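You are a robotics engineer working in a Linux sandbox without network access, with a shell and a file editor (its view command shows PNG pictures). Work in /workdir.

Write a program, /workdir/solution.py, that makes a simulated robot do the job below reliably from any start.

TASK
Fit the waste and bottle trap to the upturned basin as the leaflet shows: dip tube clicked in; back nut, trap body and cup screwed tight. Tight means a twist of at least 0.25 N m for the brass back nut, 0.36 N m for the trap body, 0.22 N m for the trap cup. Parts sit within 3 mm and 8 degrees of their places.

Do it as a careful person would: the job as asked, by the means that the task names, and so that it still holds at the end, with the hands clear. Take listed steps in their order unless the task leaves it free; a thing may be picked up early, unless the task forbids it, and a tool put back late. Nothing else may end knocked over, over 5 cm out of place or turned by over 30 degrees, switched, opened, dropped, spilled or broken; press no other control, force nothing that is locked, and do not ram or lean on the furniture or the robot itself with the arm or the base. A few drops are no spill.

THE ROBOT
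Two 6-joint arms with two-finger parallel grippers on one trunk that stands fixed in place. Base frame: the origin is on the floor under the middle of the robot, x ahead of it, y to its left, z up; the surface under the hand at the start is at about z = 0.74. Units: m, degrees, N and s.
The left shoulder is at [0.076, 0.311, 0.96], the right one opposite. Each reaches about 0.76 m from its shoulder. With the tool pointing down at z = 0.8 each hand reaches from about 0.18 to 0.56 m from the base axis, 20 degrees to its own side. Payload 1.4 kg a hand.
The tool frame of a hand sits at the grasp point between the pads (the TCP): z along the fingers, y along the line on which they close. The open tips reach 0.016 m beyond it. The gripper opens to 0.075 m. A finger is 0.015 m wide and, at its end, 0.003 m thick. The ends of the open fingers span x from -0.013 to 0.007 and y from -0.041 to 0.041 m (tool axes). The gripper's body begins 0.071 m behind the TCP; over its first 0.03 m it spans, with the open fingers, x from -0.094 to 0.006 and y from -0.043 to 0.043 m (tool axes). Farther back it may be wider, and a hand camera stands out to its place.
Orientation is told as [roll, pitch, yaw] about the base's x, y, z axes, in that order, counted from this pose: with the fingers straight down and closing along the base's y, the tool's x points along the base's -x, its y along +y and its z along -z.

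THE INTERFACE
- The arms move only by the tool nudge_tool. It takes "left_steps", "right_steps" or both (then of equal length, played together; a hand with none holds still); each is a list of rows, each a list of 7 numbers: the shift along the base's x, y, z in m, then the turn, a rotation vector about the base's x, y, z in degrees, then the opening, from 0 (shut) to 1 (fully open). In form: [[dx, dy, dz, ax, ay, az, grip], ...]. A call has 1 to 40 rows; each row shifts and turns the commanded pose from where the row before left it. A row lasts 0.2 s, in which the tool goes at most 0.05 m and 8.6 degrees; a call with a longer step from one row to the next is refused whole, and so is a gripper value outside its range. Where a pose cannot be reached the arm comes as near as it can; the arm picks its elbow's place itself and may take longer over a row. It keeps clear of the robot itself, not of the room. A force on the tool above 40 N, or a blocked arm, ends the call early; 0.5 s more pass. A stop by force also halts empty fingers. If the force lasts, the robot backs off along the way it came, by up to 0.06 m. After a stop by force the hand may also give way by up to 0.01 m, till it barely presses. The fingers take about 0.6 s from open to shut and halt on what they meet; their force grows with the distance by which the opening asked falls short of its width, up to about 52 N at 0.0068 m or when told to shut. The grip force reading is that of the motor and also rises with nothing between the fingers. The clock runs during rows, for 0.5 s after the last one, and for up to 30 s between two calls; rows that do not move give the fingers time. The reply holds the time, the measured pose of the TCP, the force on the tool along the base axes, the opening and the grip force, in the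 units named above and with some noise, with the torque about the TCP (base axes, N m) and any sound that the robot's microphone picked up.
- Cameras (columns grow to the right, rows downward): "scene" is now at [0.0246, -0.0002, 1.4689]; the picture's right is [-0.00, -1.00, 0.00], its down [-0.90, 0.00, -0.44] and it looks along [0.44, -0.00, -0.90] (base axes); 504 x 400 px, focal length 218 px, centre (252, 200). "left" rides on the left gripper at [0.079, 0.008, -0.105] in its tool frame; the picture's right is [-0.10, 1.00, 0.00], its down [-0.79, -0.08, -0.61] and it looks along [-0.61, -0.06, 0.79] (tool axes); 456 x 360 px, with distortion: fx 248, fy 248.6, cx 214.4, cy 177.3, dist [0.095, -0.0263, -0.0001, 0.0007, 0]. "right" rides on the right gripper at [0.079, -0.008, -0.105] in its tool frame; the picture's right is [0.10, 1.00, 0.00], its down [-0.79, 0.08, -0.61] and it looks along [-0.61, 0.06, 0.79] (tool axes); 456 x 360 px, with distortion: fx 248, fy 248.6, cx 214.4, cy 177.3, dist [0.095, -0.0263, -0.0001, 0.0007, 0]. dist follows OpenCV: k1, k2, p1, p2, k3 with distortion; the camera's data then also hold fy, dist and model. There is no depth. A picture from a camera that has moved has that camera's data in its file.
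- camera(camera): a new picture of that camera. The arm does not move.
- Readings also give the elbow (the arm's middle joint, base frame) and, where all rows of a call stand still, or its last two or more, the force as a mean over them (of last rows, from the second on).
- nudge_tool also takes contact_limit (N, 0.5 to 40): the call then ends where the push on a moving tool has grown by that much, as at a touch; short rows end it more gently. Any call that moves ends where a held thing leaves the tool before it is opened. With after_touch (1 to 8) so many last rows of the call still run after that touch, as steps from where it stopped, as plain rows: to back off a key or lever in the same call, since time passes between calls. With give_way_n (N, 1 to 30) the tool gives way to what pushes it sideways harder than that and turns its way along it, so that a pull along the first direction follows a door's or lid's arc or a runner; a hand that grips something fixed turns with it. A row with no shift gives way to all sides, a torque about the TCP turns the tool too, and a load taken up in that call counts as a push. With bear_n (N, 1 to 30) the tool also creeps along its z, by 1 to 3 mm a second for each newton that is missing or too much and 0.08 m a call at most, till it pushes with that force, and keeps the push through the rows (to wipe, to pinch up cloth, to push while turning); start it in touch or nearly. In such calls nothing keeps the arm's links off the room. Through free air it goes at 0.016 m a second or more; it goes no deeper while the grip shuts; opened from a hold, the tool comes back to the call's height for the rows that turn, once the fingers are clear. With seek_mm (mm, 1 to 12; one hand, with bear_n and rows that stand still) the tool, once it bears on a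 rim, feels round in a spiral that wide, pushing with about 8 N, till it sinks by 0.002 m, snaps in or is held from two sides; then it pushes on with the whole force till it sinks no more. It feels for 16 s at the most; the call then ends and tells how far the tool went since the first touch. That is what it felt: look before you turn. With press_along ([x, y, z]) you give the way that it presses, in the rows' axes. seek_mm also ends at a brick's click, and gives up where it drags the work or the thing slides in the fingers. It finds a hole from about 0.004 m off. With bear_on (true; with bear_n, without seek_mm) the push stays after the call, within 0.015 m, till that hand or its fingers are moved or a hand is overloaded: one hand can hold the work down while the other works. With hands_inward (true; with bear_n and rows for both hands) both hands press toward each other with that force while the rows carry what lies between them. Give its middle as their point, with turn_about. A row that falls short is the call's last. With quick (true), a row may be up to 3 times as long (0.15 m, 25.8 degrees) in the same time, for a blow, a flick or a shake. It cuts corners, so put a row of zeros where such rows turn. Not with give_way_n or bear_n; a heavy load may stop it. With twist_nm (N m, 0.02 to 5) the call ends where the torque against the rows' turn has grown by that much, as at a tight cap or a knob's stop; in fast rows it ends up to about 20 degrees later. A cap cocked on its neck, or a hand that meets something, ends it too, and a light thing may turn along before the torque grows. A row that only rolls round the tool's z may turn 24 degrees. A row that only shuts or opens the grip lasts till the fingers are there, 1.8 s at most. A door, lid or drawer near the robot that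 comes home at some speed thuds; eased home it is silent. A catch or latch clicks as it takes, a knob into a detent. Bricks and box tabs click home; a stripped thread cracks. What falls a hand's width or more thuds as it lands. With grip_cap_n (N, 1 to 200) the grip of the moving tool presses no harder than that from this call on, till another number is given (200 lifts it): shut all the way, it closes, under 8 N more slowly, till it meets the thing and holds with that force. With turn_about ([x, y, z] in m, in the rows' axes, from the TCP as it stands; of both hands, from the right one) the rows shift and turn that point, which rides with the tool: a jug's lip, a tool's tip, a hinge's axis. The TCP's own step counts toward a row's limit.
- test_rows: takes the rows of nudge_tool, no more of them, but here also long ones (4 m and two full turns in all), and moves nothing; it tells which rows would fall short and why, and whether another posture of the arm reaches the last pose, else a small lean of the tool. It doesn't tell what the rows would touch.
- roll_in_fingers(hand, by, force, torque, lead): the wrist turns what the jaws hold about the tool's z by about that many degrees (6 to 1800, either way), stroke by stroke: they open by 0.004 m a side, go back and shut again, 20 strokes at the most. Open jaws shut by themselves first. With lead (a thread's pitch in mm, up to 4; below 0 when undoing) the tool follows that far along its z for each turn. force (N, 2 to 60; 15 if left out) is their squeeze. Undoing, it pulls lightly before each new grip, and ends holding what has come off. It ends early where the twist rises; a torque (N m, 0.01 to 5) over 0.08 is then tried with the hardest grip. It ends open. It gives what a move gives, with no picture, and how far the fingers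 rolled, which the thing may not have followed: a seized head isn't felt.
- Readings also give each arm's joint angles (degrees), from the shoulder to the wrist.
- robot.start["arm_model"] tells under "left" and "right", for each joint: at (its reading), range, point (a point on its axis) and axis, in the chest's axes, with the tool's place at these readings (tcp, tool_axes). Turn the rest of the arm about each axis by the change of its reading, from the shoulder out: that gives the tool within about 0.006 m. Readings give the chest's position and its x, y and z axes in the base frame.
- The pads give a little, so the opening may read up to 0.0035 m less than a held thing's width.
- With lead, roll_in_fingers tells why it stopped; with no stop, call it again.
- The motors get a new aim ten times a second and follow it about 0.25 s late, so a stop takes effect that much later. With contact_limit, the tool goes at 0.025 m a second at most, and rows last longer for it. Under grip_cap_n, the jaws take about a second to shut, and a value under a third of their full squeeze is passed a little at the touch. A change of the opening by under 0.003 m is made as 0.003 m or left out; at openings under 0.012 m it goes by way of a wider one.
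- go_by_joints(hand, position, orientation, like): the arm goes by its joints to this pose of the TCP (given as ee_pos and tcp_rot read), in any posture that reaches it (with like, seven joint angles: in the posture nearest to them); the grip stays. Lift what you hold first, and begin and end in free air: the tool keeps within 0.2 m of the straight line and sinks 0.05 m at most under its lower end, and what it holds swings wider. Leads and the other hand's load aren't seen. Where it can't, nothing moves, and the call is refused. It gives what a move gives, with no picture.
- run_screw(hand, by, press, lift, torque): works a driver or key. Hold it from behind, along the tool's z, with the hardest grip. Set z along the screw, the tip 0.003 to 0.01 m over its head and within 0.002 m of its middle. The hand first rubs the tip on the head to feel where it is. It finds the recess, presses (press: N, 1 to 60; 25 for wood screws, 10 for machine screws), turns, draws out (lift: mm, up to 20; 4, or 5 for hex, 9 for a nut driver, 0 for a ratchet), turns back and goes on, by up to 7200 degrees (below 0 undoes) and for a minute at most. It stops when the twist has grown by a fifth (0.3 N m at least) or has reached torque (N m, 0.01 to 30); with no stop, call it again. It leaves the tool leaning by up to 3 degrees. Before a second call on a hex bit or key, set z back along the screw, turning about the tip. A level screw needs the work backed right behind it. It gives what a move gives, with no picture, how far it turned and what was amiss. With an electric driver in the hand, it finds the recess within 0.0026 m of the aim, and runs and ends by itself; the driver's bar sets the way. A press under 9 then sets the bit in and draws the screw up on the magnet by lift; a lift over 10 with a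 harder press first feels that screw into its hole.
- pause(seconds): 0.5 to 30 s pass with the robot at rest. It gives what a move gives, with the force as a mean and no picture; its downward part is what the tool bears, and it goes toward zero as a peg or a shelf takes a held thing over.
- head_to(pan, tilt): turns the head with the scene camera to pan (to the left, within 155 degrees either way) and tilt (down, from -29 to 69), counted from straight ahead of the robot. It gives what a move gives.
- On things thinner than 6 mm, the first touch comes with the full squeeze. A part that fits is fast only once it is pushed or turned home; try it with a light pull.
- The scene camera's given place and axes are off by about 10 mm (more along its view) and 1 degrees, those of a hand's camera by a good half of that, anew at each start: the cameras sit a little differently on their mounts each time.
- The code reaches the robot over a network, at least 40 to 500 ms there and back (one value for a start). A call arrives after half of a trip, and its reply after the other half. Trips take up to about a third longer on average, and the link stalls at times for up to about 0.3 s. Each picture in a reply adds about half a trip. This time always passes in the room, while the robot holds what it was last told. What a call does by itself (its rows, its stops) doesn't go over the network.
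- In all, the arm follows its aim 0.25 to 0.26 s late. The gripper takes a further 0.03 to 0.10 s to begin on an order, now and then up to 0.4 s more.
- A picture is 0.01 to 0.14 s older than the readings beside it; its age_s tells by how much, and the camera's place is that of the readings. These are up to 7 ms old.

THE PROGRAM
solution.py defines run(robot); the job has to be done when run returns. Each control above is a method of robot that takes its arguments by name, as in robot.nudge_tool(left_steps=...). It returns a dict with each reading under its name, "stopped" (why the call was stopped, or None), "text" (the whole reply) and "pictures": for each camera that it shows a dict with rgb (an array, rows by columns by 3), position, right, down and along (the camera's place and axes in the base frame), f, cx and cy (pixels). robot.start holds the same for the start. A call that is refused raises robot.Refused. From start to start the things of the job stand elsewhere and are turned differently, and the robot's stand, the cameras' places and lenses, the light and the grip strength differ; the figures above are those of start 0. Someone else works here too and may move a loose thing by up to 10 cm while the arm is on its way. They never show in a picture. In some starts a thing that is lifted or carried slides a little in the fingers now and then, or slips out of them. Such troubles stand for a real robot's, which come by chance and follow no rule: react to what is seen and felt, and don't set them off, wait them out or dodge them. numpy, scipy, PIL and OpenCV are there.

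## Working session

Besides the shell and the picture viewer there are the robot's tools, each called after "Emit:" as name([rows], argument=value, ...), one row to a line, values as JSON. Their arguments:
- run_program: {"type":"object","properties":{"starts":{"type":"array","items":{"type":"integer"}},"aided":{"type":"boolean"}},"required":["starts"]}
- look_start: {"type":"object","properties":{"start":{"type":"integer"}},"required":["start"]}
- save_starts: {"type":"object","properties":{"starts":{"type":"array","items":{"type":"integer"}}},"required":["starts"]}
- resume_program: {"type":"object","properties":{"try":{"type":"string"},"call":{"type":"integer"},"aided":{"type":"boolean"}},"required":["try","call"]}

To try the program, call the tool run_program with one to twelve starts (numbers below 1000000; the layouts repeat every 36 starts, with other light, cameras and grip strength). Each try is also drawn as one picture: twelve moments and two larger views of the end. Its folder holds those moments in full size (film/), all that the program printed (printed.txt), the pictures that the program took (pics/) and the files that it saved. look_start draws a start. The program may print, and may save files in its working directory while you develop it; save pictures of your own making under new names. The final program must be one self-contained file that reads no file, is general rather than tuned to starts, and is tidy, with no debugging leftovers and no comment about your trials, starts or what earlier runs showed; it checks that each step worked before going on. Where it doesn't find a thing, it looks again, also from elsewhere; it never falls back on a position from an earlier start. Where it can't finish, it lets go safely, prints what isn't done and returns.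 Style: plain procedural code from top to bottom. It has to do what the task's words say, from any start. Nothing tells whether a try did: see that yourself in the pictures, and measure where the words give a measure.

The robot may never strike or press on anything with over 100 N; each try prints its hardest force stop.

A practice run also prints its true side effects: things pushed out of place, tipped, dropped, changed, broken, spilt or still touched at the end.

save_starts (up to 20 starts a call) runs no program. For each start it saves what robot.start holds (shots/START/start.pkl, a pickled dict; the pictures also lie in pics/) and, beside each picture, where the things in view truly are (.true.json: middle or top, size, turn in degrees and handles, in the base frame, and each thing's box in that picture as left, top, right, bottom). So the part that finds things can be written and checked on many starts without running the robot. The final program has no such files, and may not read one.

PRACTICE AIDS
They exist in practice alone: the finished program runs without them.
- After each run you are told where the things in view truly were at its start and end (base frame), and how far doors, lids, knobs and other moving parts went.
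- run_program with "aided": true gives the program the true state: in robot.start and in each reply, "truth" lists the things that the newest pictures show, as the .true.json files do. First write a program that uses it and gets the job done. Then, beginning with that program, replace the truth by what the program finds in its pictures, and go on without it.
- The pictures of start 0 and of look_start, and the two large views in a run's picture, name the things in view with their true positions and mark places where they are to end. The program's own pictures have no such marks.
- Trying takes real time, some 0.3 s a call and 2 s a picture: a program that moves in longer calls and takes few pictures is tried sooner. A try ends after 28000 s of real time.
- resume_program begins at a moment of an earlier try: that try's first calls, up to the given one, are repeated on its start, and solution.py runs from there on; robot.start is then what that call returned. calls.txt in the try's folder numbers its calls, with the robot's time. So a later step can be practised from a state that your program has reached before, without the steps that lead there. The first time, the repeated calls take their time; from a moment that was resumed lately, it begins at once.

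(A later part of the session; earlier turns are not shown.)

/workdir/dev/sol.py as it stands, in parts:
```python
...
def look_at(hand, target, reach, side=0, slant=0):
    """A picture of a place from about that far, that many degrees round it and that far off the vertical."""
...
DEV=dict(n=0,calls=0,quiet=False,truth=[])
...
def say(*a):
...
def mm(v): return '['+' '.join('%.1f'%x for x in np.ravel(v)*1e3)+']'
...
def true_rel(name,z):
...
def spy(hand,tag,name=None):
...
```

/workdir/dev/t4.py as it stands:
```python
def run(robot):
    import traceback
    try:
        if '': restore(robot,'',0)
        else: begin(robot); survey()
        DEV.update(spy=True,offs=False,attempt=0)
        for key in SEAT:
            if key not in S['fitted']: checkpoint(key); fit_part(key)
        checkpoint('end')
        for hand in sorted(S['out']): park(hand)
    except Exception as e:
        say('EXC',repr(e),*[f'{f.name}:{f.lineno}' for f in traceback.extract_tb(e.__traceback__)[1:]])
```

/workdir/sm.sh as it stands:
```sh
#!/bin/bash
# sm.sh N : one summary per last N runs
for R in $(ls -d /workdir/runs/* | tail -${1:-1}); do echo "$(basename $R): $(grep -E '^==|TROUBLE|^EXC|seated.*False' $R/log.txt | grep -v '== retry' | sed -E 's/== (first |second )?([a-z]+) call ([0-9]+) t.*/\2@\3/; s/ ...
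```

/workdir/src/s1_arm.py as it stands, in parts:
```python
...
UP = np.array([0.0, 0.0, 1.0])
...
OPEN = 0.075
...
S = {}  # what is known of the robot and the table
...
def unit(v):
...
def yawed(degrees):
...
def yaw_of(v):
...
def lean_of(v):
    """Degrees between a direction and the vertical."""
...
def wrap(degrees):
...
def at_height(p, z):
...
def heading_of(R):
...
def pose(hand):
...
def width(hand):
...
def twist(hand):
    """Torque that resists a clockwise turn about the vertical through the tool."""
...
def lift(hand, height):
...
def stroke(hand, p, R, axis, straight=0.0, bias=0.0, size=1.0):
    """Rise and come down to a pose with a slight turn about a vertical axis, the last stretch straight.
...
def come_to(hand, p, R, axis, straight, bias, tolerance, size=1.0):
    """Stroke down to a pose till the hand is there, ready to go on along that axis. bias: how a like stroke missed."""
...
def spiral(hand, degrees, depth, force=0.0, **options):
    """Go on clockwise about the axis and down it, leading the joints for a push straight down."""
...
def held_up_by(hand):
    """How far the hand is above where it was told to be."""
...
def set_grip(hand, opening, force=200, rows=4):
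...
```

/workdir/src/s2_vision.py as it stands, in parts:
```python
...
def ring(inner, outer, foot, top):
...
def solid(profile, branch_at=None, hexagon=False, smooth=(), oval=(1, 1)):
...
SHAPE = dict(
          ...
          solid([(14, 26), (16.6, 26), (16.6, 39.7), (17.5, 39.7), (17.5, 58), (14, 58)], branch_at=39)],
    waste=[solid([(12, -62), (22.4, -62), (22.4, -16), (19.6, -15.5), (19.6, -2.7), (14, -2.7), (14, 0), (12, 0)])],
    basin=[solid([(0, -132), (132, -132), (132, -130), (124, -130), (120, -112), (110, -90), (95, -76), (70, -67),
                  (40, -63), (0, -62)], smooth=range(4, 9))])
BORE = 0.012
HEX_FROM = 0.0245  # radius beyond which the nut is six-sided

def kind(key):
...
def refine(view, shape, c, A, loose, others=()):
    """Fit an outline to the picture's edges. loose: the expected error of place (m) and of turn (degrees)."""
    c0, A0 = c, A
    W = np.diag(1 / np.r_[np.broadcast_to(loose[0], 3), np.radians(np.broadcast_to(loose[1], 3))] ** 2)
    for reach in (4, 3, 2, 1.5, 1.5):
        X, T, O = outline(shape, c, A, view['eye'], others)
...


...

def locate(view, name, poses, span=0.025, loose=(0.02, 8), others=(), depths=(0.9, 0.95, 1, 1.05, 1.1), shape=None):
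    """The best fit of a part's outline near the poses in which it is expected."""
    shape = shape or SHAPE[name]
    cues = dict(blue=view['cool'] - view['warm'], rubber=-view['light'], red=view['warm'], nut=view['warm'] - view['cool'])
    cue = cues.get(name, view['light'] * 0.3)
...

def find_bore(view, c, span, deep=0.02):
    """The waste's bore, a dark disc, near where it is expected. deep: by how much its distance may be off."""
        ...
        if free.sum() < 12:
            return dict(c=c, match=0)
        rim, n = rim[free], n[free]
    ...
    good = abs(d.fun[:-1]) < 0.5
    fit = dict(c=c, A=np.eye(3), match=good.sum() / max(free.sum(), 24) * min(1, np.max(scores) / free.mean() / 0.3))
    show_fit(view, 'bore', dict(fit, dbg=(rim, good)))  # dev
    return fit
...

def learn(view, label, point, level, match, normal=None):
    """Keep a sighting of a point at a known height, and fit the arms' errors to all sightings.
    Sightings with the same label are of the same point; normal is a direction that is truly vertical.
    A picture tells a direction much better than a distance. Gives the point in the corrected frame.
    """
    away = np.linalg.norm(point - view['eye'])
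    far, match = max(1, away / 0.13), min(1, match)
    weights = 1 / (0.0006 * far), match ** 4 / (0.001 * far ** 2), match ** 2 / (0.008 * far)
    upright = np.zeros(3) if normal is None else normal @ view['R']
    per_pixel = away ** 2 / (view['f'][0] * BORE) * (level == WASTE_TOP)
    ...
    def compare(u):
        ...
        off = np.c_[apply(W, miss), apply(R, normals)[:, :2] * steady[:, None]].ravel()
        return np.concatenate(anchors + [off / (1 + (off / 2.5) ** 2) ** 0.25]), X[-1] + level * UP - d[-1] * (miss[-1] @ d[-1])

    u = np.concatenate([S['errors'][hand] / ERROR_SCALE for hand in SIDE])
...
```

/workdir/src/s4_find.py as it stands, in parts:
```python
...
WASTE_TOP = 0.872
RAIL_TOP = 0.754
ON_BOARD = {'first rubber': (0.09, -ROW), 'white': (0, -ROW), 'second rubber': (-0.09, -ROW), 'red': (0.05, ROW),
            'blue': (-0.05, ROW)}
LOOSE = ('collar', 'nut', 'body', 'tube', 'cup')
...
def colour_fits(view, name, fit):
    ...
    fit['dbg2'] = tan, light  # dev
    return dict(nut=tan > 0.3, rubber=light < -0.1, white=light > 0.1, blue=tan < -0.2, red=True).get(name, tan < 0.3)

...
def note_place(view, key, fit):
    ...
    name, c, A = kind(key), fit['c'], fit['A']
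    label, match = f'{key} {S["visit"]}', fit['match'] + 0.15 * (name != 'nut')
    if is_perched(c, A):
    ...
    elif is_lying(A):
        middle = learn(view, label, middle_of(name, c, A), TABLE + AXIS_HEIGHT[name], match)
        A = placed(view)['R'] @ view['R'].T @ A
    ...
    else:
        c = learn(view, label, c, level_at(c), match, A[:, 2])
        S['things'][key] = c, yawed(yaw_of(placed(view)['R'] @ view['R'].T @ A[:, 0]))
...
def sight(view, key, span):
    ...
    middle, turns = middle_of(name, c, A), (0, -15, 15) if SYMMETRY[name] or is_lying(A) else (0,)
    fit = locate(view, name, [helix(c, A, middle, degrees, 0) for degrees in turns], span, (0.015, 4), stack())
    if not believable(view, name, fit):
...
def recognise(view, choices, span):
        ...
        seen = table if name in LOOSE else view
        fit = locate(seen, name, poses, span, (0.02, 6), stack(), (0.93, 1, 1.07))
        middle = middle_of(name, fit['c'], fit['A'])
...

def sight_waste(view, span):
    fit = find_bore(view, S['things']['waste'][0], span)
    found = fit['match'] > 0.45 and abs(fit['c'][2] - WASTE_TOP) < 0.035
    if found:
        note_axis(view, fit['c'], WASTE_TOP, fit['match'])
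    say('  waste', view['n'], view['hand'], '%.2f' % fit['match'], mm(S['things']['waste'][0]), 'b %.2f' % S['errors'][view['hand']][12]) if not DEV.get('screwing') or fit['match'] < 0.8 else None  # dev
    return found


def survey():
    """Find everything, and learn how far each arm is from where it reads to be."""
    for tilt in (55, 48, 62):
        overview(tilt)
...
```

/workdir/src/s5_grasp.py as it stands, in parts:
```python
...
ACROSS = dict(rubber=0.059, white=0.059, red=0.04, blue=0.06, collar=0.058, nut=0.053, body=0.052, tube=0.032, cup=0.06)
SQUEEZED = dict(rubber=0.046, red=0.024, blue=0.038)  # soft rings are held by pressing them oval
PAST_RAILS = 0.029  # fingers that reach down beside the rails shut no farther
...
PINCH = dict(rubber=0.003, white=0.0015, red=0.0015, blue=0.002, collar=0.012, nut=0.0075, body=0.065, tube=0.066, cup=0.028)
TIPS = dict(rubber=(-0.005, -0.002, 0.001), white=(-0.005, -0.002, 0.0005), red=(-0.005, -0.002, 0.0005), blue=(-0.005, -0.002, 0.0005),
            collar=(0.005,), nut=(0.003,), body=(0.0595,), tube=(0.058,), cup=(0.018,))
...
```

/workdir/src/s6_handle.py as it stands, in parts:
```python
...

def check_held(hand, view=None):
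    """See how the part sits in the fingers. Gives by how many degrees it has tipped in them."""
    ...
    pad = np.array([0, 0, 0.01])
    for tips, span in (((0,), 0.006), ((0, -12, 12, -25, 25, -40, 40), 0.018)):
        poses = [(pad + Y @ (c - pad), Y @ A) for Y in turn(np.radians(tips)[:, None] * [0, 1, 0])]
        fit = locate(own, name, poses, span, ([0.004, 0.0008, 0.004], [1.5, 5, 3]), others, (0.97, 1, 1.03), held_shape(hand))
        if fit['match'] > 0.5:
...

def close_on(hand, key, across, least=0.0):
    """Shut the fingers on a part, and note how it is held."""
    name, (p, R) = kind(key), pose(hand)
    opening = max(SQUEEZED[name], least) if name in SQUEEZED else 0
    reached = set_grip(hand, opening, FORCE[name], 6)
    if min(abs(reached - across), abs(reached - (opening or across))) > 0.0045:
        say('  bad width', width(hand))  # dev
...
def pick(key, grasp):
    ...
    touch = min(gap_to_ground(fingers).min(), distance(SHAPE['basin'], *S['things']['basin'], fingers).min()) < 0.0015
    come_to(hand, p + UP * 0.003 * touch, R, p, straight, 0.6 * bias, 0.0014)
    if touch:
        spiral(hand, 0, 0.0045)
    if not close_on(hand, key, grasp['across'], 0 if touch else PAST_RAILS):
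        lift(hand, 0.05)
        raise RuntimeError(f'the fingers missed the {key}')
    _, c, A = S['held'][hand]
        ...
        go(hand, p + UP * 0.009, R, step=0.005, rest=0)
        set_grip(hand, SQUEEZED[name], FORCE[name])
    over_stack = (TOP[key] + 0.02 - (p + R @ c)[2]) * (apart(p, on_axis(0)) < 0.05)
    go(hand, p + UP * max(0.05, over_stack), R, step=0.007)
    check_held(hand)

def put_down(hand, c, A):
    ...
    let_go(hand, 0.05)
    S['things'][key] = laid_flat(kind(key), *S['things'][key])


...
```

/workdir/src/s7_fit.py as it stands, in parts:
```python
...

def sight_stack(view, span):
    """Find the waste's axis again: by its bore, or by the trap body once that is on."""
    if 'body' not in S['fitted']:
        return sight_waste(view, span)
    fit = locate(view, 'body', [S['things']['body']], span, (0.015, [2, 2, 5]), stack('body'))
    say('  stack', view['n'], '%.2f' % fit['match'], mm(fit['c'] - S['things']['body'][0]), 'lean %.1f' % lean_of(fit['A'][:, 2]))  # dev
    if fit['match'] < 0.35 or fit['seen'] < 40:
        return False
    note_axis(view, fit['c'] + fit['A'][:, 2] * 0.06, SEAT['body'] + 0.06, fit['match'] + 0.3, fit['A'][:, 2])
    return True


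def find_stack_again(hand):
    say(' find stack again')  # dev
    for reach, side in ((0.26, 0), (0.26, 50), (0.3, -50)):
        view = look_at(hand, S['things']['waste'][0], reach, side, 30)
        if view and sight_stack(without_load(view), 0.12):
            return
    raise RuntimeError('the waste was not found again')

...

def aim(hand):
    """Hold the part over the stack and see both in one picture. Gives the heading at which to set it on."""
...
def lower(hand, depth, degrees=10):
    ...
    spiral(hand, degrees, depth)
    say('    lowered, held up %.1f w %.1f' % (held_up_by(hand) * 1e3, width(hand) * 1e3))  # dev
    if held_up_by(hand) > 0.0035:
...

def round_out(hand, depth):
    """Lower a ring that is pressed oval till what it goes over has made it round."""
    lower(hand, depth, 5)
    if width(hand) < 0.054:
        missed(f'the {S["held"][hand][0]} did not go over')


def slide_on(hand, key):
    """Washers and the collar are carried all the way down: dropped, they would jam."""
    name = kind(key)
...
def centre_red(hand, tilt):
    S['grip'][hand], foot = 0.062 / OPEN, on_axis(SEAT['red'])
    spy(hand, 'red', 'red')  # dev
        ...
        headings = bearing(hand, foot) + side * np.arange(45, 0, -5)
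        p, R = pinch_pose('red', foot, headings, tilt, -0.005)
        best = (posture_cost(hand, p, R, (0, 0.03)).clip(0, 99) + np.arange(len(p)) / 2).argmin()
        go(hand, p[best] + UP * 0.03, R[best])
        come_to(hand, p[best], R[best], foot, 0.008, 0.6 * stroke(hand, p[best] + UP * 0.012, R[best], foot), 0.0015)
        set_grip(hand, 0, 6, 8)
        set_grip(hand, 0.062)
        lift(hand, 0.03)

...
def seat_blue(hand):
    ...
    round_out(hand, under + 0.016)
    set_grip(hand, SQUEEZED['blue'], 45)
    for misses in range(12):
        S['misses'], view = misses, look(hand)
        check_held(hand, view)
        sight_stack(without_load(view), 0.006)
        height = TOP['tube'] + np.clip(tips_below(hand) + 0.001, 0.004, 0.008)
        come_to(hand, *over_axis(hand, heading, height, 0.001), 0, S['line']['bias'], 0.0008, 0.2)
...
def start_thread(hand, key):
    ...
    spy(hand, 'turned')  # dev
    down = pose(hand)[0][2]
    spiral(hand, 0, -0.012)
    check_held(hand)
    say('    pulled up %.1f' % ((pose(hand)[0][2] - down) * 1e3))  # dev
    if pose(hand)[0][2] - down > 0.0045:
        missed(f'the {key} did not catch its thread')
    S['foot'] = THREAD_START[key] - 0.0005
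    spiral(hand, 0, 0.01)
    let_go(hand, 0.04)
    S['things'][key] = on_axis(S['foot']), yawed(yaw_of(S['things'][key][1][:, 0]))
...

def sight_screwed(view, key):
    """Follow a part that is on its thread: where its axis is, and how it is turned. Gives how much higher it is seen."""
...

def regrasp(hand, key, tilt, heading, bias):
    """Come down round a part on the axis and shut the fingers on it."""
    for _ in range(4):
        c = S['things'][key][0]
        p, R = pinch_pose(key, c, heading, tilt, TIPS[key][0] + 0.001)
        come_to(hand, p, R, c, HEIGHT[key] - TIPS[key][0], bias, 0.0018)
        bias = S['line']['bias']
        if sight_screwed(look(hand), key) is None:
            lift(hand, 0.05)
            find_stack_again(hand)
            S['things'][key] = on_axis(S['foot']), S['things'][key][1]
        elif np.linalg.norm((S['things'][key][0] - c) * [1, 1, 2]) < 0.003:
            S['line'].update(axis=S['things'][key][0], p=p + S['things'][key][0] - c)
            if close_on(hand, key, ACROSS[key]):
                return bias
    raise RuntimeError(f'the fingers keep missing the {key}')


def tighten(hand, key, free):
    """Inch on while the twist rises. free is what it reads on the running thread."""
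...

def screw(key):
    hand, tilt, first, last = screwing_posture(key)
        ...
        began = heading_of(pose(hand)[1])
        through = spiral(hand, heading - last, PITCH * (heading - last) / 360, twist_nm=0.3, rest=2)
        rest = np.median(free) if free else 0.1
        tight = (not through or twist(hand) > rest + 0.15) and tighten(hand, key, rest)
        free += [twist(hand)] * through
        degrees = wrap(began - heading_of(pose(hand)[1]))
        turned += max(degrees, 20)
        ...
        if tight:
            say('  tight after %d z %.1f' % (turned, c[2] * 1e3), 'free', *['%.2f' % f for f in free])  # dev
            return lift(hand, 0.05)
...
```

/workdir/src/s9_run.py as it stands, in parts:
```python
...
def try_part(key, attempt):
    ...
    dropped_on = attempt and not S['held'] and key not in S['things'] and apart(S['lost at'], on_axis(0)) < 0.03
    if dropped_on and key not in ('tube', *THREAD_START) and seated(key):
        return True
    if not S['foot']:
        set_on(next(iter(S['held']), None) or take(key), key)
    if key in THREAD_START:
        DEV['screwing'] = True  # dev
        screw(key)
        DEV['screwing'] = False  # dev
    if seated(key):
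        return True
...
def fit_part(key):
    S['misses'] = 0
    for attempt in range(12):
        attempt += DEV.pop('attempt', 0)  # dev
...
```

```bash
cd /workdir; cp -r src src_bak10; python3 - <<'E'
import sys; sys.path.insert(0,'dev'); from ed import *
# ---- vision
sub('s2_vision.py','''    """Fit an outline to the picture's edges. loose: the expected error of place (m) and of turn (degrees)."""
    c0, A0 = c, A
    W = np.diag(1 / np.r_[np.broadcast_to(loose[0], 3), np.radians(np.broadcast_to(loose[1], 3))] ** 2)
''','''    """Fit an outline to the picture's edges. loose: how far its place (m), turn (degrees) and distance (m) may be off."""
    c0, A0, along = c, A, np.r_[unit(c - view['eye']), 0, 0, 0] / loose[2]
    W = np.diag(1 / np.r_[np.broadcast_to(loose[0], 3), np.radians(np.broadcast_to(loose[1], 3))] ** 2)
    W += np.outer(along, along)
''')
sub('s2_vision.py','''def locate(view, name, poses, span=0.025, loose=(0.02, 8), others=(), depths=(0.9, 0.95, 1, 1.05, 1.1), shape=None):
    """The best fit of a part's outline near the poses in which it is expected."""
    shape = shape or SHAPE[name]
''','''def locate(view, name, poses, span, loose, others, shape=None):
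    """The best fit of a part's outline near the poses in which it is expected."""
    shape, depths = shape or SHAPE[name], (1,) if loose[2] < 0.002 else 1 + loose[2] * np.array([-5, 0, 5])
''')
sub('s2_vision.py',"""    fit = dict(c=c, A=np.eye(3), match=good.sum() / max(free.sum(), 24) * min(1, np.max(scores) / free.mean() / 0.3))
""","""    contrast = min(1, np.max(scores) / free.mean() / 0.3)
    fit = dict(c=c, A=np.eye(3), match=contrast * good.sum() / max(free.sum(), 24), whole=good.sum() / len(spokes))
""")
sub('s2_vision.py',"def find_bore(view, c, span, deep=0.02):","def find_bore(view, c, span, deep):")
sub('s2_vision.py',"            return dict(c=c, match=0)","            return dict(c=c, match=0, whole=0)")
sub('s2_vision.py','''def learn(view, label, point, level, match, normal=None):''','''def learn(view, label, point, level, trust, normal=None):''')
sub('s2_vision.py','''    A picture tells a direction much better than a distance. Gives the point in the corrected frame.''','''    A picture tells a direction better than a distance; trust (0 to 1) is how well it tells that.
    Gives the point in the corrected frame.''')
sub('s2_vision.py','''    far, match = max(1, away / 0.13), min(1, match)
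    weights = 1 / (0.0006 * far), match ** 4 / (0.001 * far ** 2), match ** 2 / (0.008 * far)
''','''    far, trust = max(1, away / 0.14), min(1, trust)
    weights = 1 / (0.0006 * far), trust ** 4 / (0.001 * far ** 2), trust ** 2 / (0.008 * far)
''')
sub('s2_vision.py','''        return np.concatenate(anchors + [off / (1 + (off / 2.5) ** 2) ** 0.25]), X[-1] + level * UP - d[-1] * (miss[-1] @ d[-1])
''','''        back = d[-1] * (miss[-1] @ d[-1]) / (1 + (0.0018 * along[-1]) ** 2)
        return np.concatenate(anchors + [off / (1 + (off / 2.5) ** 2) ** 0.25]), X[-1] + level * UP - back
''')
sub('s2_vision.py',"""    waste=[solid(""","""    waste=[solid(""")
sub('s2_vision.py',"BORE = 0.012\n","SHAPE['trap'] = SHAPE['body'] + [solid(ring(14.3, 16.1, 17, 96.2))]\nBORE = 0.012\n")
# ---- find
sub('s4_find.py',"""    label, match = f'{key} {S["visit"]}', fit['match'] + 0.15 * (name != 'nut')""","""    label, trust = f'{key} {S["visit"]}', fit['match'] + 0.3""")
sub('s4_find.py',"TABLE + AXIS_HEIGHT[name], match)","TABLE + AXIS_HEIGHT[name], trust)")
sub('s4_find.py',"level_at(c), match, A[:, 2])","level_at(c), trust, A[:, 2])")
sub('s4_find.py',"span, (0.015, 4), stack())","span, (0.015, 4, span / 2), stack())")
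sub('s4_find.py',"span, (0.02, 6), stack(), (0.93, 1, 1.07))","span, (0.02, 6, 0.014), stack())")
cut('s4_find.py','note_axis','''
def note_axis(view, point, level, trust, normal=None):
    """Take a sighting of a point on the waste's axis. Without trust it only moves the axis, and teaches nothing."""
    expected = at_height(S['things']['waste'][0], level)
    if np.linalg.norm(np.cross(unit(point - view['eye']), expected - view['eye'])) > 0.012 and S['surveyed']:
        S['touched'] += 1
    if trust:
        point = learn(view, f'waste {S["touched"]}', point, level, trust, normal)
    set_axis(point + UP * (WASTE_TOP - level))
''')
cut('s4_find.py','sight_waste','''
def sight_waste(view, span):
    """Find the waste's axis by its bore. Within a short span its distance is taken as known."""
    close = span < CLOSE
    fit = find_bore(view, S['things']['waste'][0], span, 0.0007 if close else 0.02)
    found = fit['match'] > 0.45 and abs(fit['c'][2] - WASTE_TOP) < 0.035
    before = S['things']['waste'][0]  # dev
    if found:
        note_axis(view, fit['c'], WASTE_TOP, 0 if close else max(0.3, fit['whole'] ** 2))
    say('  waste', view['n'], view['hand'], '%.2f %.2f' % (fit['match'], fit['whole']), mm(S['things']['waste'][0] - before), 'z %.1f raw %.1f' % (S['things']['waste'][0][2] * 1e3, fit['c'][2] * 1e3), 'b %.2f' % S['errors'][view['hand']][12])  # dev
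    return found
''')
sub('s4_find.py',"RAIL_TOP = 0.754\n","RAIL_TOP = 0.754\nCLOSE = 0.008  # a thing that is known to within this is looked at again from nearly the same place\n")
# ---- grasp
sub('s5_grasp.py',"blue=0.038)","blue=0.0348)")
sub('s5_grasp.py',"blue=(-0.005, -0.002, 0.0005),","blue=(-0.005, -0.0025),")
# ---- handle
sub('s6_handle.py',"def check_held(hand, view=None):","def check_held(hand, view=None, deep=0.0007):")
sub('s6_handle.py',"""    for tips, span in (((0,), 0.006), ((0, -12, 12, -25, 25, -40, 40), 0.018)):""","""    for tips, span, deep in (((0,), 0.006, deep), ((0, -12, 12, -25, 25, -40, 40), 0.018, 0.005)):""")
sub('s6_handle.py',"([0.004, 0.0008, 0.004], [1.5, 5, 3]), others, (0.97, 1, 1.03), held_shape(hand))","([0.004, 0.0008, 0.004], [1.5, 5, 3], deep), others, held_shape(hand))")
sub('s6_handle.py',"""    opening = max(SQUEEZED[name], least) if name in SQUEEZED else 0
    reached = set_grip(hand, opening, FORCE[name], 6)
""","""    opening = max(squeeze_for(name), least) if name in SQUEEZED else 0
    if name == 'blue':  # only a slow grip stops exactly, and the fingers must still pass the tube
        set_grip(hand, opening + 0.009)
        set_grip(hand, opening, 4, 7)
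    reached = set_grip(hand, opening, FORCE[name], 6)
""")
sub('s6_handle.py','''def close_on(''','''def squeeze_for(name):
    """The opening that holds a soft ring: narrower each time it has been left behind."""
    return SQUEEZED[name] - 0.0012 * min(S['picks'] - 1, 3)


def close_on(''')
sub('s6_handle.py',"""    come_to(hand, p + UP * 0.003 * touch, R, p, straight, 0.6 * bias, 0.0014)
    if touch:
        spiral(hand, 0, 0.0045)
    if not close_on(hand, key, grasp['across'], 0 if touch else PAST_RAILS):
        lift(hand, 0.05)
""","""    S['picks'] += 1
    for higher in (0, 0.0025):
        come_to(hand, p + UP * (0.003 * touch + higher), R, p, straight, 0.6 * bias, 0.0014)
        if touch:
            spiral(hand, 0, 0.0045)
        if close_on(hand, key, grasp['across'], 0 if touch else PAST_RAILS):
            break
    else:
        lift(hand, 0.05)
""")
sub('s6_handle.py',"set_grip(hand, SQUEEZED[name], FORCE[name])","set_grip(hand, squeeze_for(name), FORCE[name])")
sub('s6_handle.py',"""R, step=0.007)
    check_held(hand)""","""R, step=0.007)
    check_held(hand, deep=0.0015)""")
sub('s6_handle.py',"""    S['things'][key] = laid_flat(kind(key), *S['things'][key])
""","""    S['things'][key], S['picks'] = laid_flat(kind(key), *S['things'][key]), 0
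""")
# ---- fit
cut('s7_fit.py','sight_stack','''
def sight_stack(view, span):
    """Find the waste's axis again: by its bore, or by the last part that is screwed to it."""
    key = next((key for key in ('body', 'nut') if key in S['fitted']), None)
    if not key:
        return sight_waste(view, span)
    (c, A), close, middle = S['things'][key], span < CLOSE, HEIGHT[key] * 0.8
    poses = [(c, A @ yawed(yaw)) for yaw in ((0,) if span < 0.05 else (0, -20, 20))]
    others = [(SHAPE[kind(k)], *S['things'][k]) for k in ['waste', *S['fitted']] if k not in (key, 'tube')]
    fit = locate(view, key, poses, span, (0.015, [1.5, 1.5, 5], 0.0007 if close else 0.006), others,
                 SHAPE['trap' if 'tube' in S['fitted'] else key])
    found = fit['match'] > 0.35 and fit['seen'] > 30
    if found:
        trust = 0 if close else (fit['match'] + 0.3) * min(1, fit['seen'] / 80)
        note_axis(view, fit['c'] + fit['A'][:, 2] * middle, SEAT[key] + middle, trust, fit['A'][:, 2])
        S['things'][key] = S['things'][key][0], yawed(yaw_of(fit['A'][:, 0]))
    say('  stack', view['n'], '%.2f %d' % (fit['match'], fit['seen']), mm(S['things'][key][0] - c), 'raw', mm(fit['c'] - c), 'lean %.1f' % lean_of(fit['A'][:, 2]))  # dev
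    return found
''')
cut('s7_fit.py','line_up','''
def look_closely(hand):
    """With the part right over the stack, one picture tells best how the two stand to each other."""
    view = look(hand)
    say('    truly', true_rel(kind(S['held'][hand][0]), held_pose(hand)[0][2])) if DEV['truth'] else None  # dev
    check_held(hand, view)
    if not sits_firmly(hand):
        raise RuntimeError(f'the {S["held"][hand][0]} has slid in the fingers')
    sight_stack(without_load(view), 0.007)


def line_up(hand, heading, height, straight=0.0, inward=0.0):
    p, R, foot = over_axis(hand, heading, height, inward)
    bias = 0.6 * stroke(hand, p + UP * 0.007, R, foot, max(0, straight - 0.007))
    look_closely(hand)
    come_to(hand, *over_axis(hand, heading, height, inward), straight, bias, 0.0008)
    spy(hand, 'lined')  # dev
''')
cut('s7_fit.py','round_out','''
def round_out(hand, depth):
    """Lower a ring that is pressed oval, gently, till what it goes over has made it round."""
    steps = int(depth / 0.005) + 1
    for _ in range(steps):
        lower(hand, depth / steps, 2)
    if width(hand) < 0.054:
        missed(f'the {S["held"][hand][0]} did not go over')
''')
sub('s7_fit.py',"""    say('    lowered, held up %.1f w %.1f' % (held_up_by(hand) * 1e3, width(hand) * 1e3))  # dev""","""    say('    lowered, held up %.1f w %.1f' % (held_up_by(hand) * 1e3, width(hand) * 1e3)) if held_up_by(hand) > 0.002 else None  # dev""")
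sub('s7_fit.py',"S['grip'][hand], foot = 0.062 / OPEN, on_axis(SEAT['red'])","S['grip'][hand], foot = 1.0, on_axis(SEAT['red'])")
sub('s7_fit.py',"pinch_pose('red', foot, headings, tilt, -0.005)","pinch_pose('red', foot, headings, tilt, -0.007)")
sub('s7_fit.py',"""        come_to(hand, p[best], R[best], foot, 0.008, 0.6 * stroke(hand, p[best] + UP * 0.012, R[best], foot), 0.0015)
        set_grip(hand, 0, 6, 8)
        set_grip(hand, 0.062)
""","""        come_to(hand, p[best], R[best], foot, 0.01, 0.6 * stroke(hand, p[best] + UP * 0.014, R[best], foot), 0.0015)
        set_grip(hand, 0, 6, 12)
        say('    pinched %.1f' % (width(hand) * 1e3))  # dev
        set_grip(hand, OPEN)
""")
sub('s7_fit.py',"""    set_grip(hand, SQUEEZED['blue'], 45)
    for misses in range(12):
        S['misses'], view = misses, look(hand)
        check_held(hand, view)
        sight_stack(without_load(view), 0.006)
""","""    set_grip(hand, SQUEEZED['blue'], 45)
    for S['misses'] in range(12):
        look_closely(hand)
""")
sub('s7_fit.py',"""    down = pose(hand)[0][2]
    spiral(hand, 0, -0.012)
    check_held(hand)
    say('    pulled up %.1f' % ((pose(hand)[0][2] - down) * 1e3))  # dev
    if pose(hand)[0][2] - down > 0.0045:
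        missed(f'the {key} did not catch its thread')
    S['foot'] = THREAD_START[key] - 0.0005
    spiral(hand, 0, 0.01)
""","""    down, pull = held_pose(hand)[0][2], 0.011 + max(0, held_up_by(hand))
    spiral(hand, 0, -pull)
    check_held(hand)
    say('    pulled up %.1f of %.1f' % ((held_pose(hand)[0][2] - down) * 1e3, pull * 1e3))  # dev
    if held_pose(hand)[0][2] - down > 0.0065:
        missed(f'the {key} did not catch its thread')
    S['foot'] = THREAD_START[key] - 0.0005
    spiral(hand, 0, pull - 0.002)
""")
cut('s7_fit.py','sight_screwed','''
def sight_screwed(view, key, close):
    """Follow a part that is on its thread: where its axis is, and how it is turned."""
    c, A = S['things'][key]
    poses = [(on_axis(S['foot']), A @ yawed(yaw)) for yaw in ((0, -15, 15) if SYMMETRY[key] else (0,))]
    fit = locate(view, key, poses, 0.012 if close else 0.025, (0.006, [1, 1, 6], 0.001 if close else 0.005), stack())
    say('    sight', view['n'], '%.2f' % fit['match'], mm(fit['c'] - c), 'z %.1f' % (S['foot'] * 1e3), true_rel(key, c[2])) if DEV.get('offs') or fit['match'] < 0.45 or np.linalg.norm(fit['c'] - c) > 0.0025 else None  # dev
    if fit['match'] > 0.3:
        middle = middle_of(key, fit['c'], fit['A'])
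        note_axis(view, middle, S['foot'] + HEIGHT[key] / 2, 0 if close else fit['match'] + 0.3)
        S['things'][key] = on_axis(S['foot']), yawed(yaw_of(fit['A'][:, 0]))
    return fit['match'] > 0.3
''')
cut('s7_fit.py','regrasp','''
def regrasp(hand, key, tilt, heading, bias):
    """Come down round a part on the axis and shut the fingers on it; higher, if they meet its wider foot."""
    for _ in range(5):
        c = S['things'][key][0]
        p, R = pinch_pose(key, c, heading, tilt, TIPS[key][0] + 0.001 + S['higher'])
        come_to(hand, p, R, c, HEIGHT[key] - TIPS[key][0], bias, 0.0018)
        bias = S['line']['bias']
        if not sight_screwed(look(hand), key, True):
            lift(hand, 0.05)
            find_stack_again(hand)
            S['things'][key] = on_axis(S['foot']), S['things'][key][1]
        elif np.linalg.norm((S['things'][key][0] - c) * [1, 1, 1.5]) < 0.003:
            S['line'].update(axis=S['things'][key][0], p=p + S['things'][key][0] - c)
            if close_on(hand, key, ACROSS[key]):
                return bias
            S['higher'] = min(S['higher'] + 0.001, 0.003)
    raise RuntimeError(f'the fingers keep missing the {key}')
''')
sub('s7_fit.py','''def screw(key):''','''def turn_on(hand, key, last, free, press):
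    """Turn a held part as far as that heading, in stages so that the basin is not dragged round. True once it is tight."""
    while (left := wrap(heading_of(S['line']['R']) - last)) > 3:
        degrees = left / np.ceil(left / 21)
        through = spiral(hand, degrees, PITCH * degrees / 360, press, twist_nm=0.3, rest=0)
        usual = np.median(free[-12:]) if len(free) > 2 else 0.12
        if through and twist(hand) < usual + 0.15:
            free.append(twist(hand))
        elif tighten(hand, key, usual):
            return True
        elif not through:
            break
    return False


def screw(key):''')
sub('s7_fit.py',"""            sight_screwed(look(hand), key)
""","""            sight_screwed(look(hand), key, False)
""")
sub('s7_fit.py',"""        through = spiral(hand, heading - last, PITCH * (heading - last) / 360, twist_nm=0.3, rest=2)
        rest = np.median(free) if free else 0.1
        tight = (not through or twist(hand) > rest + 0.15) and tighten(hand, key, rest)
        free += [twist(hand)] * through
""","""        tight = turn_on(hand, key, last, free, 3 * (turned == 0))
""")
sub('s7_fit.py',"""'free', *['%.2f' % f for f in free])  # dev""","""'free', np.percentile(free or [0], [5, 50, 95]).round(2), 'higher', S['higher'])  # dev""")
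cut('s7_fit.py','seated','''
def sits_at(key, level):
    """Look whether a part sits straight on the axis with its foot at this height."""
    name = kind(key)
    for hand, side in zip(sorted(S['out']) * 3, (50, -45, 0)):
        view = look_at(hand, on_axis(level + HEIGHT[name]), 0.15, side, 50)
        if not view:
            continue
        poses = [(on_axis(level), yawed(yaw)) for yaw in range(0, SYMMETRY[name] or 1, 15)]
        fit = locate(view, name, poses, 0.012, (0.008, 5, 0.006), stack())
        covered = cv2.dilate(shadow(view, SHAPE[name], fit['c'], fit['A']), np.ones((3, 3))) * (name in LOOSE[2:])
        c = fit['c']
        if key != 'cup' and sight_stack(dict(view, free=view['free'] * (1 - covered)), 0.015):
            c = placed(view)['p'] + placed(view)['R'] @ view['R'].T @ (c - view['p'])
        off = c - on_axis(level)
        good = fit['match'] > 0.3 and colour_fits(view, name, fit) and abs(off[2]) < 0.004 and lean_of(fit['A'][:, 2]) < 8
        say(' seated', key, view['n'], good, '%.2f' % fit['match'], mm(off), 'lean %.1f' % lean_of(fit['A'][:, 2]), true_rel(name, level), fit.get('dbg2') if not good else '')  # dev
        if good:
            S['things'][key] = on_axis(level), yawed(yaw_of(fit['A'][:, 0]))
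            return True
    return False
''')
sub('s4_find.py',"white=light > 0.1","white=light > -0.05")
sub('s9_run.py',"""    if dropped_on and key not in ('tube', *THREAD_START) and seated(key):
        return True
""","""    if dropped_on and key in THREAD_START and sits_at(key, THREAD_START[key]):
        S['foot'] = THREAD_START[key]
    elif dropped_on and key not in ('tube', *THREAD_START) and sits_at(key, SEAT[key]):
        return True
""")
sub('s9_run.py',"    if seated(key):","    if sits_at(key, SEAT[key]):")
sub('s9_run.py',"    S['misses'] = 0\n","    S.update(misses=0, picks=0, higher=0.0)\n")
sub('s9_run.py',"""        DEV['screwing'] = True  # dev
""","")
sub('s9_run.py',"""        DEV['screwing'] = False  # dev
""","")
E
grep -n "locate(\|find_bore(" src/*.py | cut -c1-170; cat dev/d6.py | head -30
```

```text
src/s2_vision.py:274:def locate(view, name, poses, span, loose, others, shape=None):
src/s2_vision.py:293:def find_bore(view, c, span, deep):
src/s4_find.py:247:    fit = locate(view, name, [helix(c, A, middle, degrees, 0) for degrees in turns], span, (0.015, 4, span / 2), stack())
src/s4_find.py:264:        fit = locate(seen, name, poses, span, (0.02, 6, 0.014), stack())
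src/s4_find.py:313:    fit = find_bore(view, S['things']['waste'][0], span, 0.0007 if close else 0.02)
src/s6_handle.py:25:        fit = locate(own, name, poses, span, ([0.004, 0.0008, 0.004], [1.5, 5, 3], deep), others, held_shape(hand))
src/s7_fit.py:18:    fit = locate(view, key, poses, span, (0.015, [1.5, 1.5, 5], 0.0007 if close else 0.006), others,
src/s7_fit.py:263:    fit = locate(view, key, poses, 0.012 if close else 0.025, (0.006, [1, 1, 6], 0.001 if close else 0.005), stack())
src/s7_fit.py:358:        fit = locate(view, name, poses, 0.012, (0.008, 5, 0.006), stack())
import sys,glob; sys.path.insert(0,'/workdir/dev')
from sol import *
import sol
from truth import truth
def setup(s):
    T=truth(s); S.clear(); S.update(things={},held={},fitted=[],errors={h:np.zeros(12) for h in SIDE}); th=S['things']
    A=yawed(T['white']['yaw']); S['board']=(np.r_[T['white']['centre'][:2],TABLE]+A[:,1]*ROW,A)
    for k,pl in ON_BOARD.items(): th[k]=at_height(S['board'][0]+A[:,:2]@pl,RAIL_TOP),np.eye(3)
    th['basin']=th['waste']=(np.r_[T['basin']['centre'][:2],WASTE_TOP],np.eye(3))
    for n in LOOSE:
        if n not in T: continue
        c=np.array(T[n]['centre']); y=T[n]['yaw']
        if n=='tube': th[n]=lying_at(n,c,y+90)
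        elif n=='body': th[n]=lying_at(n,c-yawed(y)[:,0]*0.0142,y-90)
        else: th[n]=at_height(c-yawed(y)[:,0]*0.0115*(n=='collar'),TABLE),yawed(y)
    S['clutter']=[(np.ones(GRID.shape[:2]),0.8)]; S['edge']=(GRID[...,0]-0.2).clip(0)*(GRID[...,1]>-0.5)*(GRID[...,0]<0.62)
if __name__=='__main__':
  for s in map(int,sys.argv[1:]):
    setup(s); out=[]; t0=time.time()
    for key in SEAT:
        if key not in S['things']: out.append(key+':?'); continue
        o=''
        for k in range(4):
            L=[]; sol.say=lambda *a:L.extend(a)
            try: g,place=plan_move(key)
            except RuntimeError: o+='X'; break
            w=L[3].split(); o+='%s%s@%s'%(g['hand'][0].upper(),w[1].split('/')[0],w[3])
            if not place: break
            o+='~' if is_lying(place[1]) else '^'; S['things'][key]=tuple(place)
        out.append(key[:3]+':'+o); S['things'].pop(key)
```

```bash
cd /workdir; python3 - <<'E'
import sys; sys.path.insert(0,'dev'); from ed import *
sub('s7_fit.py',"""    if not sits_firmly(hand):
        raise RuntimeError(f'the {S["held"][hand][0]} has slid in the fingers')
    sight_stack(without_load(view), 0.007)
""","""    sight_stack(without_load(view), 0.007)
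""")
sub('s7_fit.py',"""    look_closely(hand)
    come_to(""","""    look_closely(hand)
    insist_on_grasp(hand)
    come_to(""")
sub('s7_fit.py',"""        if not sits_firmly(hand):
            raise RuntimeError(f'the {S["held"][hand][0]} has slid in the fingers')
""","""        insist_on_grasp(hand)
""")
sub('s7_fit.py','''def aim(hand):''','''def insist_on_grasp(hand):
    if not sits_firmly(hand):
        raise RuntimeError(f'the {S["held"][hand][0]} has slid in the fingers')


def aim(hand):''')
sub('s7_fit.py',"""    for S['misses'] in range(12):
""","""    for misses in range(12):
        S['misses'] = misses
""")
E
./mk.sh; cd dev; timeout 560 python3 d6.py $(seq 0 35) | grep -o "^[0-9]* \|blu:[^ ]*" | tr '\n' ' '
```

```text
0  blu:L1@20 1  blu:L8@35 2  blu:L5@35 3  blu:L3@30 4  blu:L11@-30^R11@45 5  blu:L5@35 6  blu:L1@20 7  blu:L5@35 8  blu:L1@25 9  blu:L1@20 10  blu:L1@20 11  blu:L1@15 12  blu:L1@25 13  blu:L2@25 14  blu:L2@25 15  blu:L1@20 16  blu:L3@30 17  blu:L2@25 18  blu:L2@25 19  blu:L3@30 20  blu:L1@20 21  blu:L1@25 22  blu:L1@15 23  blu:L7@40 24  blu:L1@20 25  blu:L1@20 26  blu:L2@25 27  blu:L3@30 28  blu:L2@25 29  blu:L1@20 30  blu:L3@30 31  blu:L1@20 32  blu:L1@15 33  blu:L1@20 34  blu:L2@25 35  blu:L2@25 
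```

Emit:
run_program(starts=[3,5], aided=true)

```text
start 3: the program ran to its end; ended at 2668 s after 971 calls; force stops 4, the hardest at 40 N; side effects: none; picture: runs/069_start3/film.png
truly, at the start (base frame, m): upturned steel basin middle [0.44, -0.029, 0.806], turned -102.0 degrees; thick rubber washer middle [0.389, 0.359, 0.757], turned -64.0 degrees; grey overflow collar middle [0.508, -0.369, 0.75], turned -42.0 degrees; thick rubber washer middle [0.468, 0.197, 0.757], turned -64.0 degrees; white plastic washer middle [0.428, 0.278, 0.755], turned -64.0 degrees; small red washer middle [0.533, 0.274, 0.755], turned -64.0 degrees; blue sealing ring middle [0.489, 0.364, 0.756], turned -64.0 degrees; brass back nut middle [0.521, -0.499, 0.745], turned -131.0 degrees; trap body middle [0.328, -0.253, 0.766], turned -166.0 degrees; grey dip tube middle [0.419, -0.498, 0.756], turned -102.0 degrees; trap cup middle [0.728, -0.346, 0.764], turned -81.0 degrees; washer board middle [0.47, 0.298, 0.747], turned -64.0 degrees; thread tape spool middle [0.4, 0.77, 0.748], turned -90.0 degrees; blue taped plastic pipe middle [0.418, -0.615, 0.792], turned -90.0 degrees
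truly, at the end (base frame, m): upturned steel basin middle [0.438, -0.032, 0.806], turned -106.0 degrees; thick rubber washer middle [0.439, -0.032, 0.839], turned -78.0 degrees; grey overflow collar middle [0.449, -0.034, 0.826], turned -6.0 degrees; white plastic washer middle [0.438, -0.033, 0.843], turned -90.0 degrees; blue sealing ring middle [0.439, -0.032, 0.92], turned -86.0 degrees; brass back nut middle [0.438, -0.032, 0.85], turned -52.0 degrees; trap body middle [0.443, -0.046, 0.895], turned -71.0 degrees; grey dip tube middle [0.438, -0.032, 0.916], turned 143.0 degrees; trap cup middle [0.438, -0.032, 0.945], turned -34.0 degrees; blue taped plastic pipe middle [0.418, -0.615, 0.792], turned -90.0 degrees; red taped copper pipe middle [0.418, -0.665, 0.792], turned -90.0 degrees; long copper pipe middle [0.482, -0.615, 0.804], turned -90.0 degrees; grey blanking plug middle [0.418, -0.715, 0.769], turned -90.0 degrees; long plastic pipe middle [0.482, -0.665, 0.804], turned -90.0 degrees

start 5: the program ran to its end; ended at 2864 s after 1053 calls; force stops 0; side effects: none; picture: runs/069_start5/film.png
truly, at the start (base frame, m): upturned steel basin middle [0.53, 0.04, 0.806], turned -90.0 degrees; thick rubber washer middle [0.436, 0.466, 0.757], turned -82.0 degrees; grey overflow collar middle [0.341, 0.056, 0.75], turned -117.0 degrees; thick rubber washer middle [0.462, 0.288, 0.757], turned -82.0 degrees; white plastic washer middle [0.449, 0.377, 0.755], turned -82.0 degrees; small red washer middle [0.547, 0.34, 0.755], turned -82.0 degrees; blue sealing ring middle [0.533, 0.439, 0.756], turned -82.0 degrees; brass back nut middle [0.576, -0.366, 0.745], turned 90.0 degrees; trap body middle [0.46, -0.196, 0.766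], turned -91.0 degrees; grey dip tube middle [0.372, -0.435, 0.756], turned -100.0 degrees; trap cup middle [0.465, -0.287, 0.764], turned 129.0 degrees; washer board middle [0.494, 0.383, 0.747], turned -82.0 degrees
truly, at the end (base frame, m): upturned steel basin middle [0.533, 0.017, 0.806], turned -92.0 degrees; grey overflow collar middle [0.532, 0.005, 0.826], turned -94.0 degrees; blue sealing ring middle [0.533, 0.017, 0.92], turned 107.0 degrees; trap body middle [0.518, 0.017, 0.895], turned 179.0 degrees; trap cup middle [0.533, 0.017, 0.945], turned 12.0 degrees; blue taped plastic pipe middle [0.468, -0.565, 0.792], turned -90.0 degrees; red taped copper pipe middle [0.468, -0.615, 0.792], turned -90.0 degrees; grey blanking plug middle [0.468, -0.665, 0.769], turned -90.0 degrees; long copper pipe middle [0.532, -0.565, 0.804], turned -90.0 degrees
```

```bash
cd /workdir; ./sm.sh 2
```

```text
069_start3: rubber@31 <first rubber did not go over> <first rubber caught on the waste> collar@89 rubber@120 white@150 nut@173 red@361 <red slipped out of the fingers> body@416 <body slipped out of the fingers> <fingers missed the body> tube@658 blue@700 <blue ring does not go over the thread> <blue slipped out of the fingers> cup@812 <cup did not catch its thread> end@970 
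069_start5: rubber@32 collar@62 2x<collar does not go down> rubber@110 <second rubber slipped out of the fingers> <unseated> white@128 <white caught on the waste> nut@163 red@400 body@438 tube@676 blue@727 <blue ring does not go over the thread> <blue slipped out of the fingers> cup@831 end@1052 
```

```bash
cd /workdir; f(){ awk "/== $2 call/,/== $3 call/" runs/$1/log.txt | grep -Ev '^== retry|^  seen|viewpoint' | cut -c1-${5:-125} | head -${4:-40}; }; f 069_start3 "first rubber" collar 30; echo; f 069_start3 blue cup 44
```

```text
== first rubber call 31 t91
 plan first rubber left cost 0/0 tilt 15 hd -26
  held 17 0.52 [-1.0 0.3 -1.2] tip 0.4 w 45.6 
  held 18 0.53 [0.1 -0.0 -0.1] tip 0.2 w 45.6 
  waste 18 left 0.83 0.83 [-3.4 0.5 0.0] z 872.2 raw 872.6 b -0.05
    truly {3 3 887 t1 y-42}
  held 19 0.51 [0.0 0.0 -0.1] tip 0.3 w 45.6 
  waste 19 left 0.65 0.42 [-6.0 -0.6 8.1] z 880.3 raw 880.3 b -0.05
    spy 20 lined {-3 2 890 t1 y-42} foot 890.0
 TROUBLE the first rubber did not go over
  held 21 0.54 [0.1 0.0 -0.0] tip 0.1 w 45.6 
  held 22 0.72 [-1.2 -0.1 -0.3] tip 4.1 w 45.6 
  waste 22 left 1.00 0.98 [5.7 -1.3 -7.8] z 872.5 raw 873.8 b -0.11
    truly {0 -3 888 t4 y-43}
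  held 23 0.68 [-0.1 -0.0 0.2] tip 0.2 w 45.6 
  waste 23 left 0.62 0.31 [1.3 0.9 0.9] z 873.4 raw 873.4 b -0.11
    spy 24 lined {3 -2 883 t4 y-43} foot 883.9
    lowered, held up 2.4 w 58.0
  held 25 0.38 [2.2 0.4 2.4] tip 12.4 w 58.0 
 TROUBLE the first rubber caught on the waste
  held 26 0.60 [-1.8 -0.5 -2.3] tip 8.4 w 58.0 
  held 27 0.63 [0.2 0.1 -0.1] tip 0.3 w 58.0 
  waste 27 left 0.98 0.98 [-2.3 -0.3 -1.8] z 871.6 raw 871.6 b -0.09
    truly {-5 -1 888 t1 y-42}
  held 28 0.64 [0.1 0.0 -0.1] tip 0.1 w 58.0 
  waste 28 left 0.83 0.42 [2.2 1.6 1.9] z 873.5 raw 873.5 b -0.09
    spy 29 lined {-2 1 883 t1 y-42} foot 883.0
    lowered, held up 2.4 w 58.0
  held 30 0.62 [0.9 -0.1 -1.5] tip 1.3 w 58.0 
    spy 31 down {0 1 822 t1 y-70} foot 820.9

== blue call 700 t1993
 plan blue left cost 3/1 tilt 30 hd -69
  held 146 0.38 [-1.5 -0.0 2.3] tip 0.2 w 34.4 
  held 147 0.65 [-3.1 -0.3 1.3] tip 3.4 w 34.4 
  stack 147 0.52 310 [1.5 2.5 0.2] raw [-0.1 3.2 1.8] lean 0.4
    truly {-4 4 972 t3 y-26}
  held 148 0.71 [0.1 0.0 -0.0] tip 0.2 w 34.4 
  stack 148 0.56 198 [-0.3 0.3 0.6] raw [-0.1 -0.4 0.6] lean 0.7
    spy 149 lined {-4 2 967 t3 y-26} foot 965.2
    truly {-2 4 946 t4 y-36}
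  held 150 0.50 [-1.4 -0.4 -0.8] tip 1.1 w 58.5 (np.float32(-0.04078722), np.float32(-0.10860968))
  stack 150 0.48 231 [-0.7 -0.2 -0.2] raw [-1.3 -0.3 -0.2] lean 0.6
    spy 151 lined {-4 2 940 t4 y-26} foot 937.0
    spy 152 blue 5.8 {-2 2 931 t5 y-38} foot 927.2
    truly {-2 5 942 t5 y-26}
  held 153 0.53 [2.1 0.7 1.3] tip 0.5 w 58.5 
  stack 153 0.46 259 [-2.0 -1.7 -1.2] raw [-2.6 -1.6 -1.2] lean 0.6
    spy 154 lined {-4 -1 939 t4 y-26} foot 933.4
    spy 155 blue 6.2 {-3 1 932 t5 y-38} foot 926.1
    truly {-2 1 941 t5 y-26}
  held 156 0.59 [-0.9 1.0 -0.5] tip 2.9 w 58.5 
  stack 156 0.44 251 [0.1 -0.2 0.1] raw [-0.5 -0.1 0.1] lean 0.7
    spy 157 lined {-8 -1 939 t3 y-26} foot 934.8
    spy 158 blue 8.4 {-10 2 934 t3 y-38} foot 928.4
    truly {-6 2 941 t3 y-26}
  held 159 0.60 [-0.0 0.0 -0.0] tip 0.3 w 58.5 
  stack 159 0.44 255 [-0.1 -0.1 -0.2] raw [-0.8 0.1 -0.2] lean 0.7
    spy 160 lined {-6 -1 937 t3 y-26} foot 933.2
    spy 161 blue 8.8 {-8 1 934 t2 y-38} foot 928.6
    truly {-4 0 940 t3 y-27}
  held 162 0.63 [0.0 -0.0 -0.0] tip 0.1 w 58.5 
  stack 162 0.44 253 [-0.1 0.2 0.0] raw [-0.7 0.2 0.0] lean 0.7
    spy 163 lined {-3 -2 939 t3 y-27} foot 934.5
    spy 164 blue 8.9 {-2 -1 934 t3 y-38} foot 928.8
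    truly {-1 1 941 t3 y-26}
  held 165 0.55 [0.0 0.0 0.0] tip 0.1 w 58.5 
  stack 165 0.46 254 [-0.1 -0.4 0.2] raw [-0.7 -0.4 0.2] lean 0.6
    spy 166 lined {-10 -1 939 t3 y-26} foot 934.9
    spy 167 blue 8.4 {-10 2 934 t3 y-38} foot 928.5
    truly {-7 2 940 t3 y-26}
  held 168 0.61 [-0.1 0.0 -0.0] tip 0.1 w 58.5 
  stack 168 0.46 267 [0.3 0.2 0.0] raw [-0.4 0.3 0.0] lean 0.7
    spy 169 lined {-5 -1 939 t3 y-26} foot 934.8
    spy 170 blue 8.5 {-8 1 934 t3 y-38} foot 928.7
```

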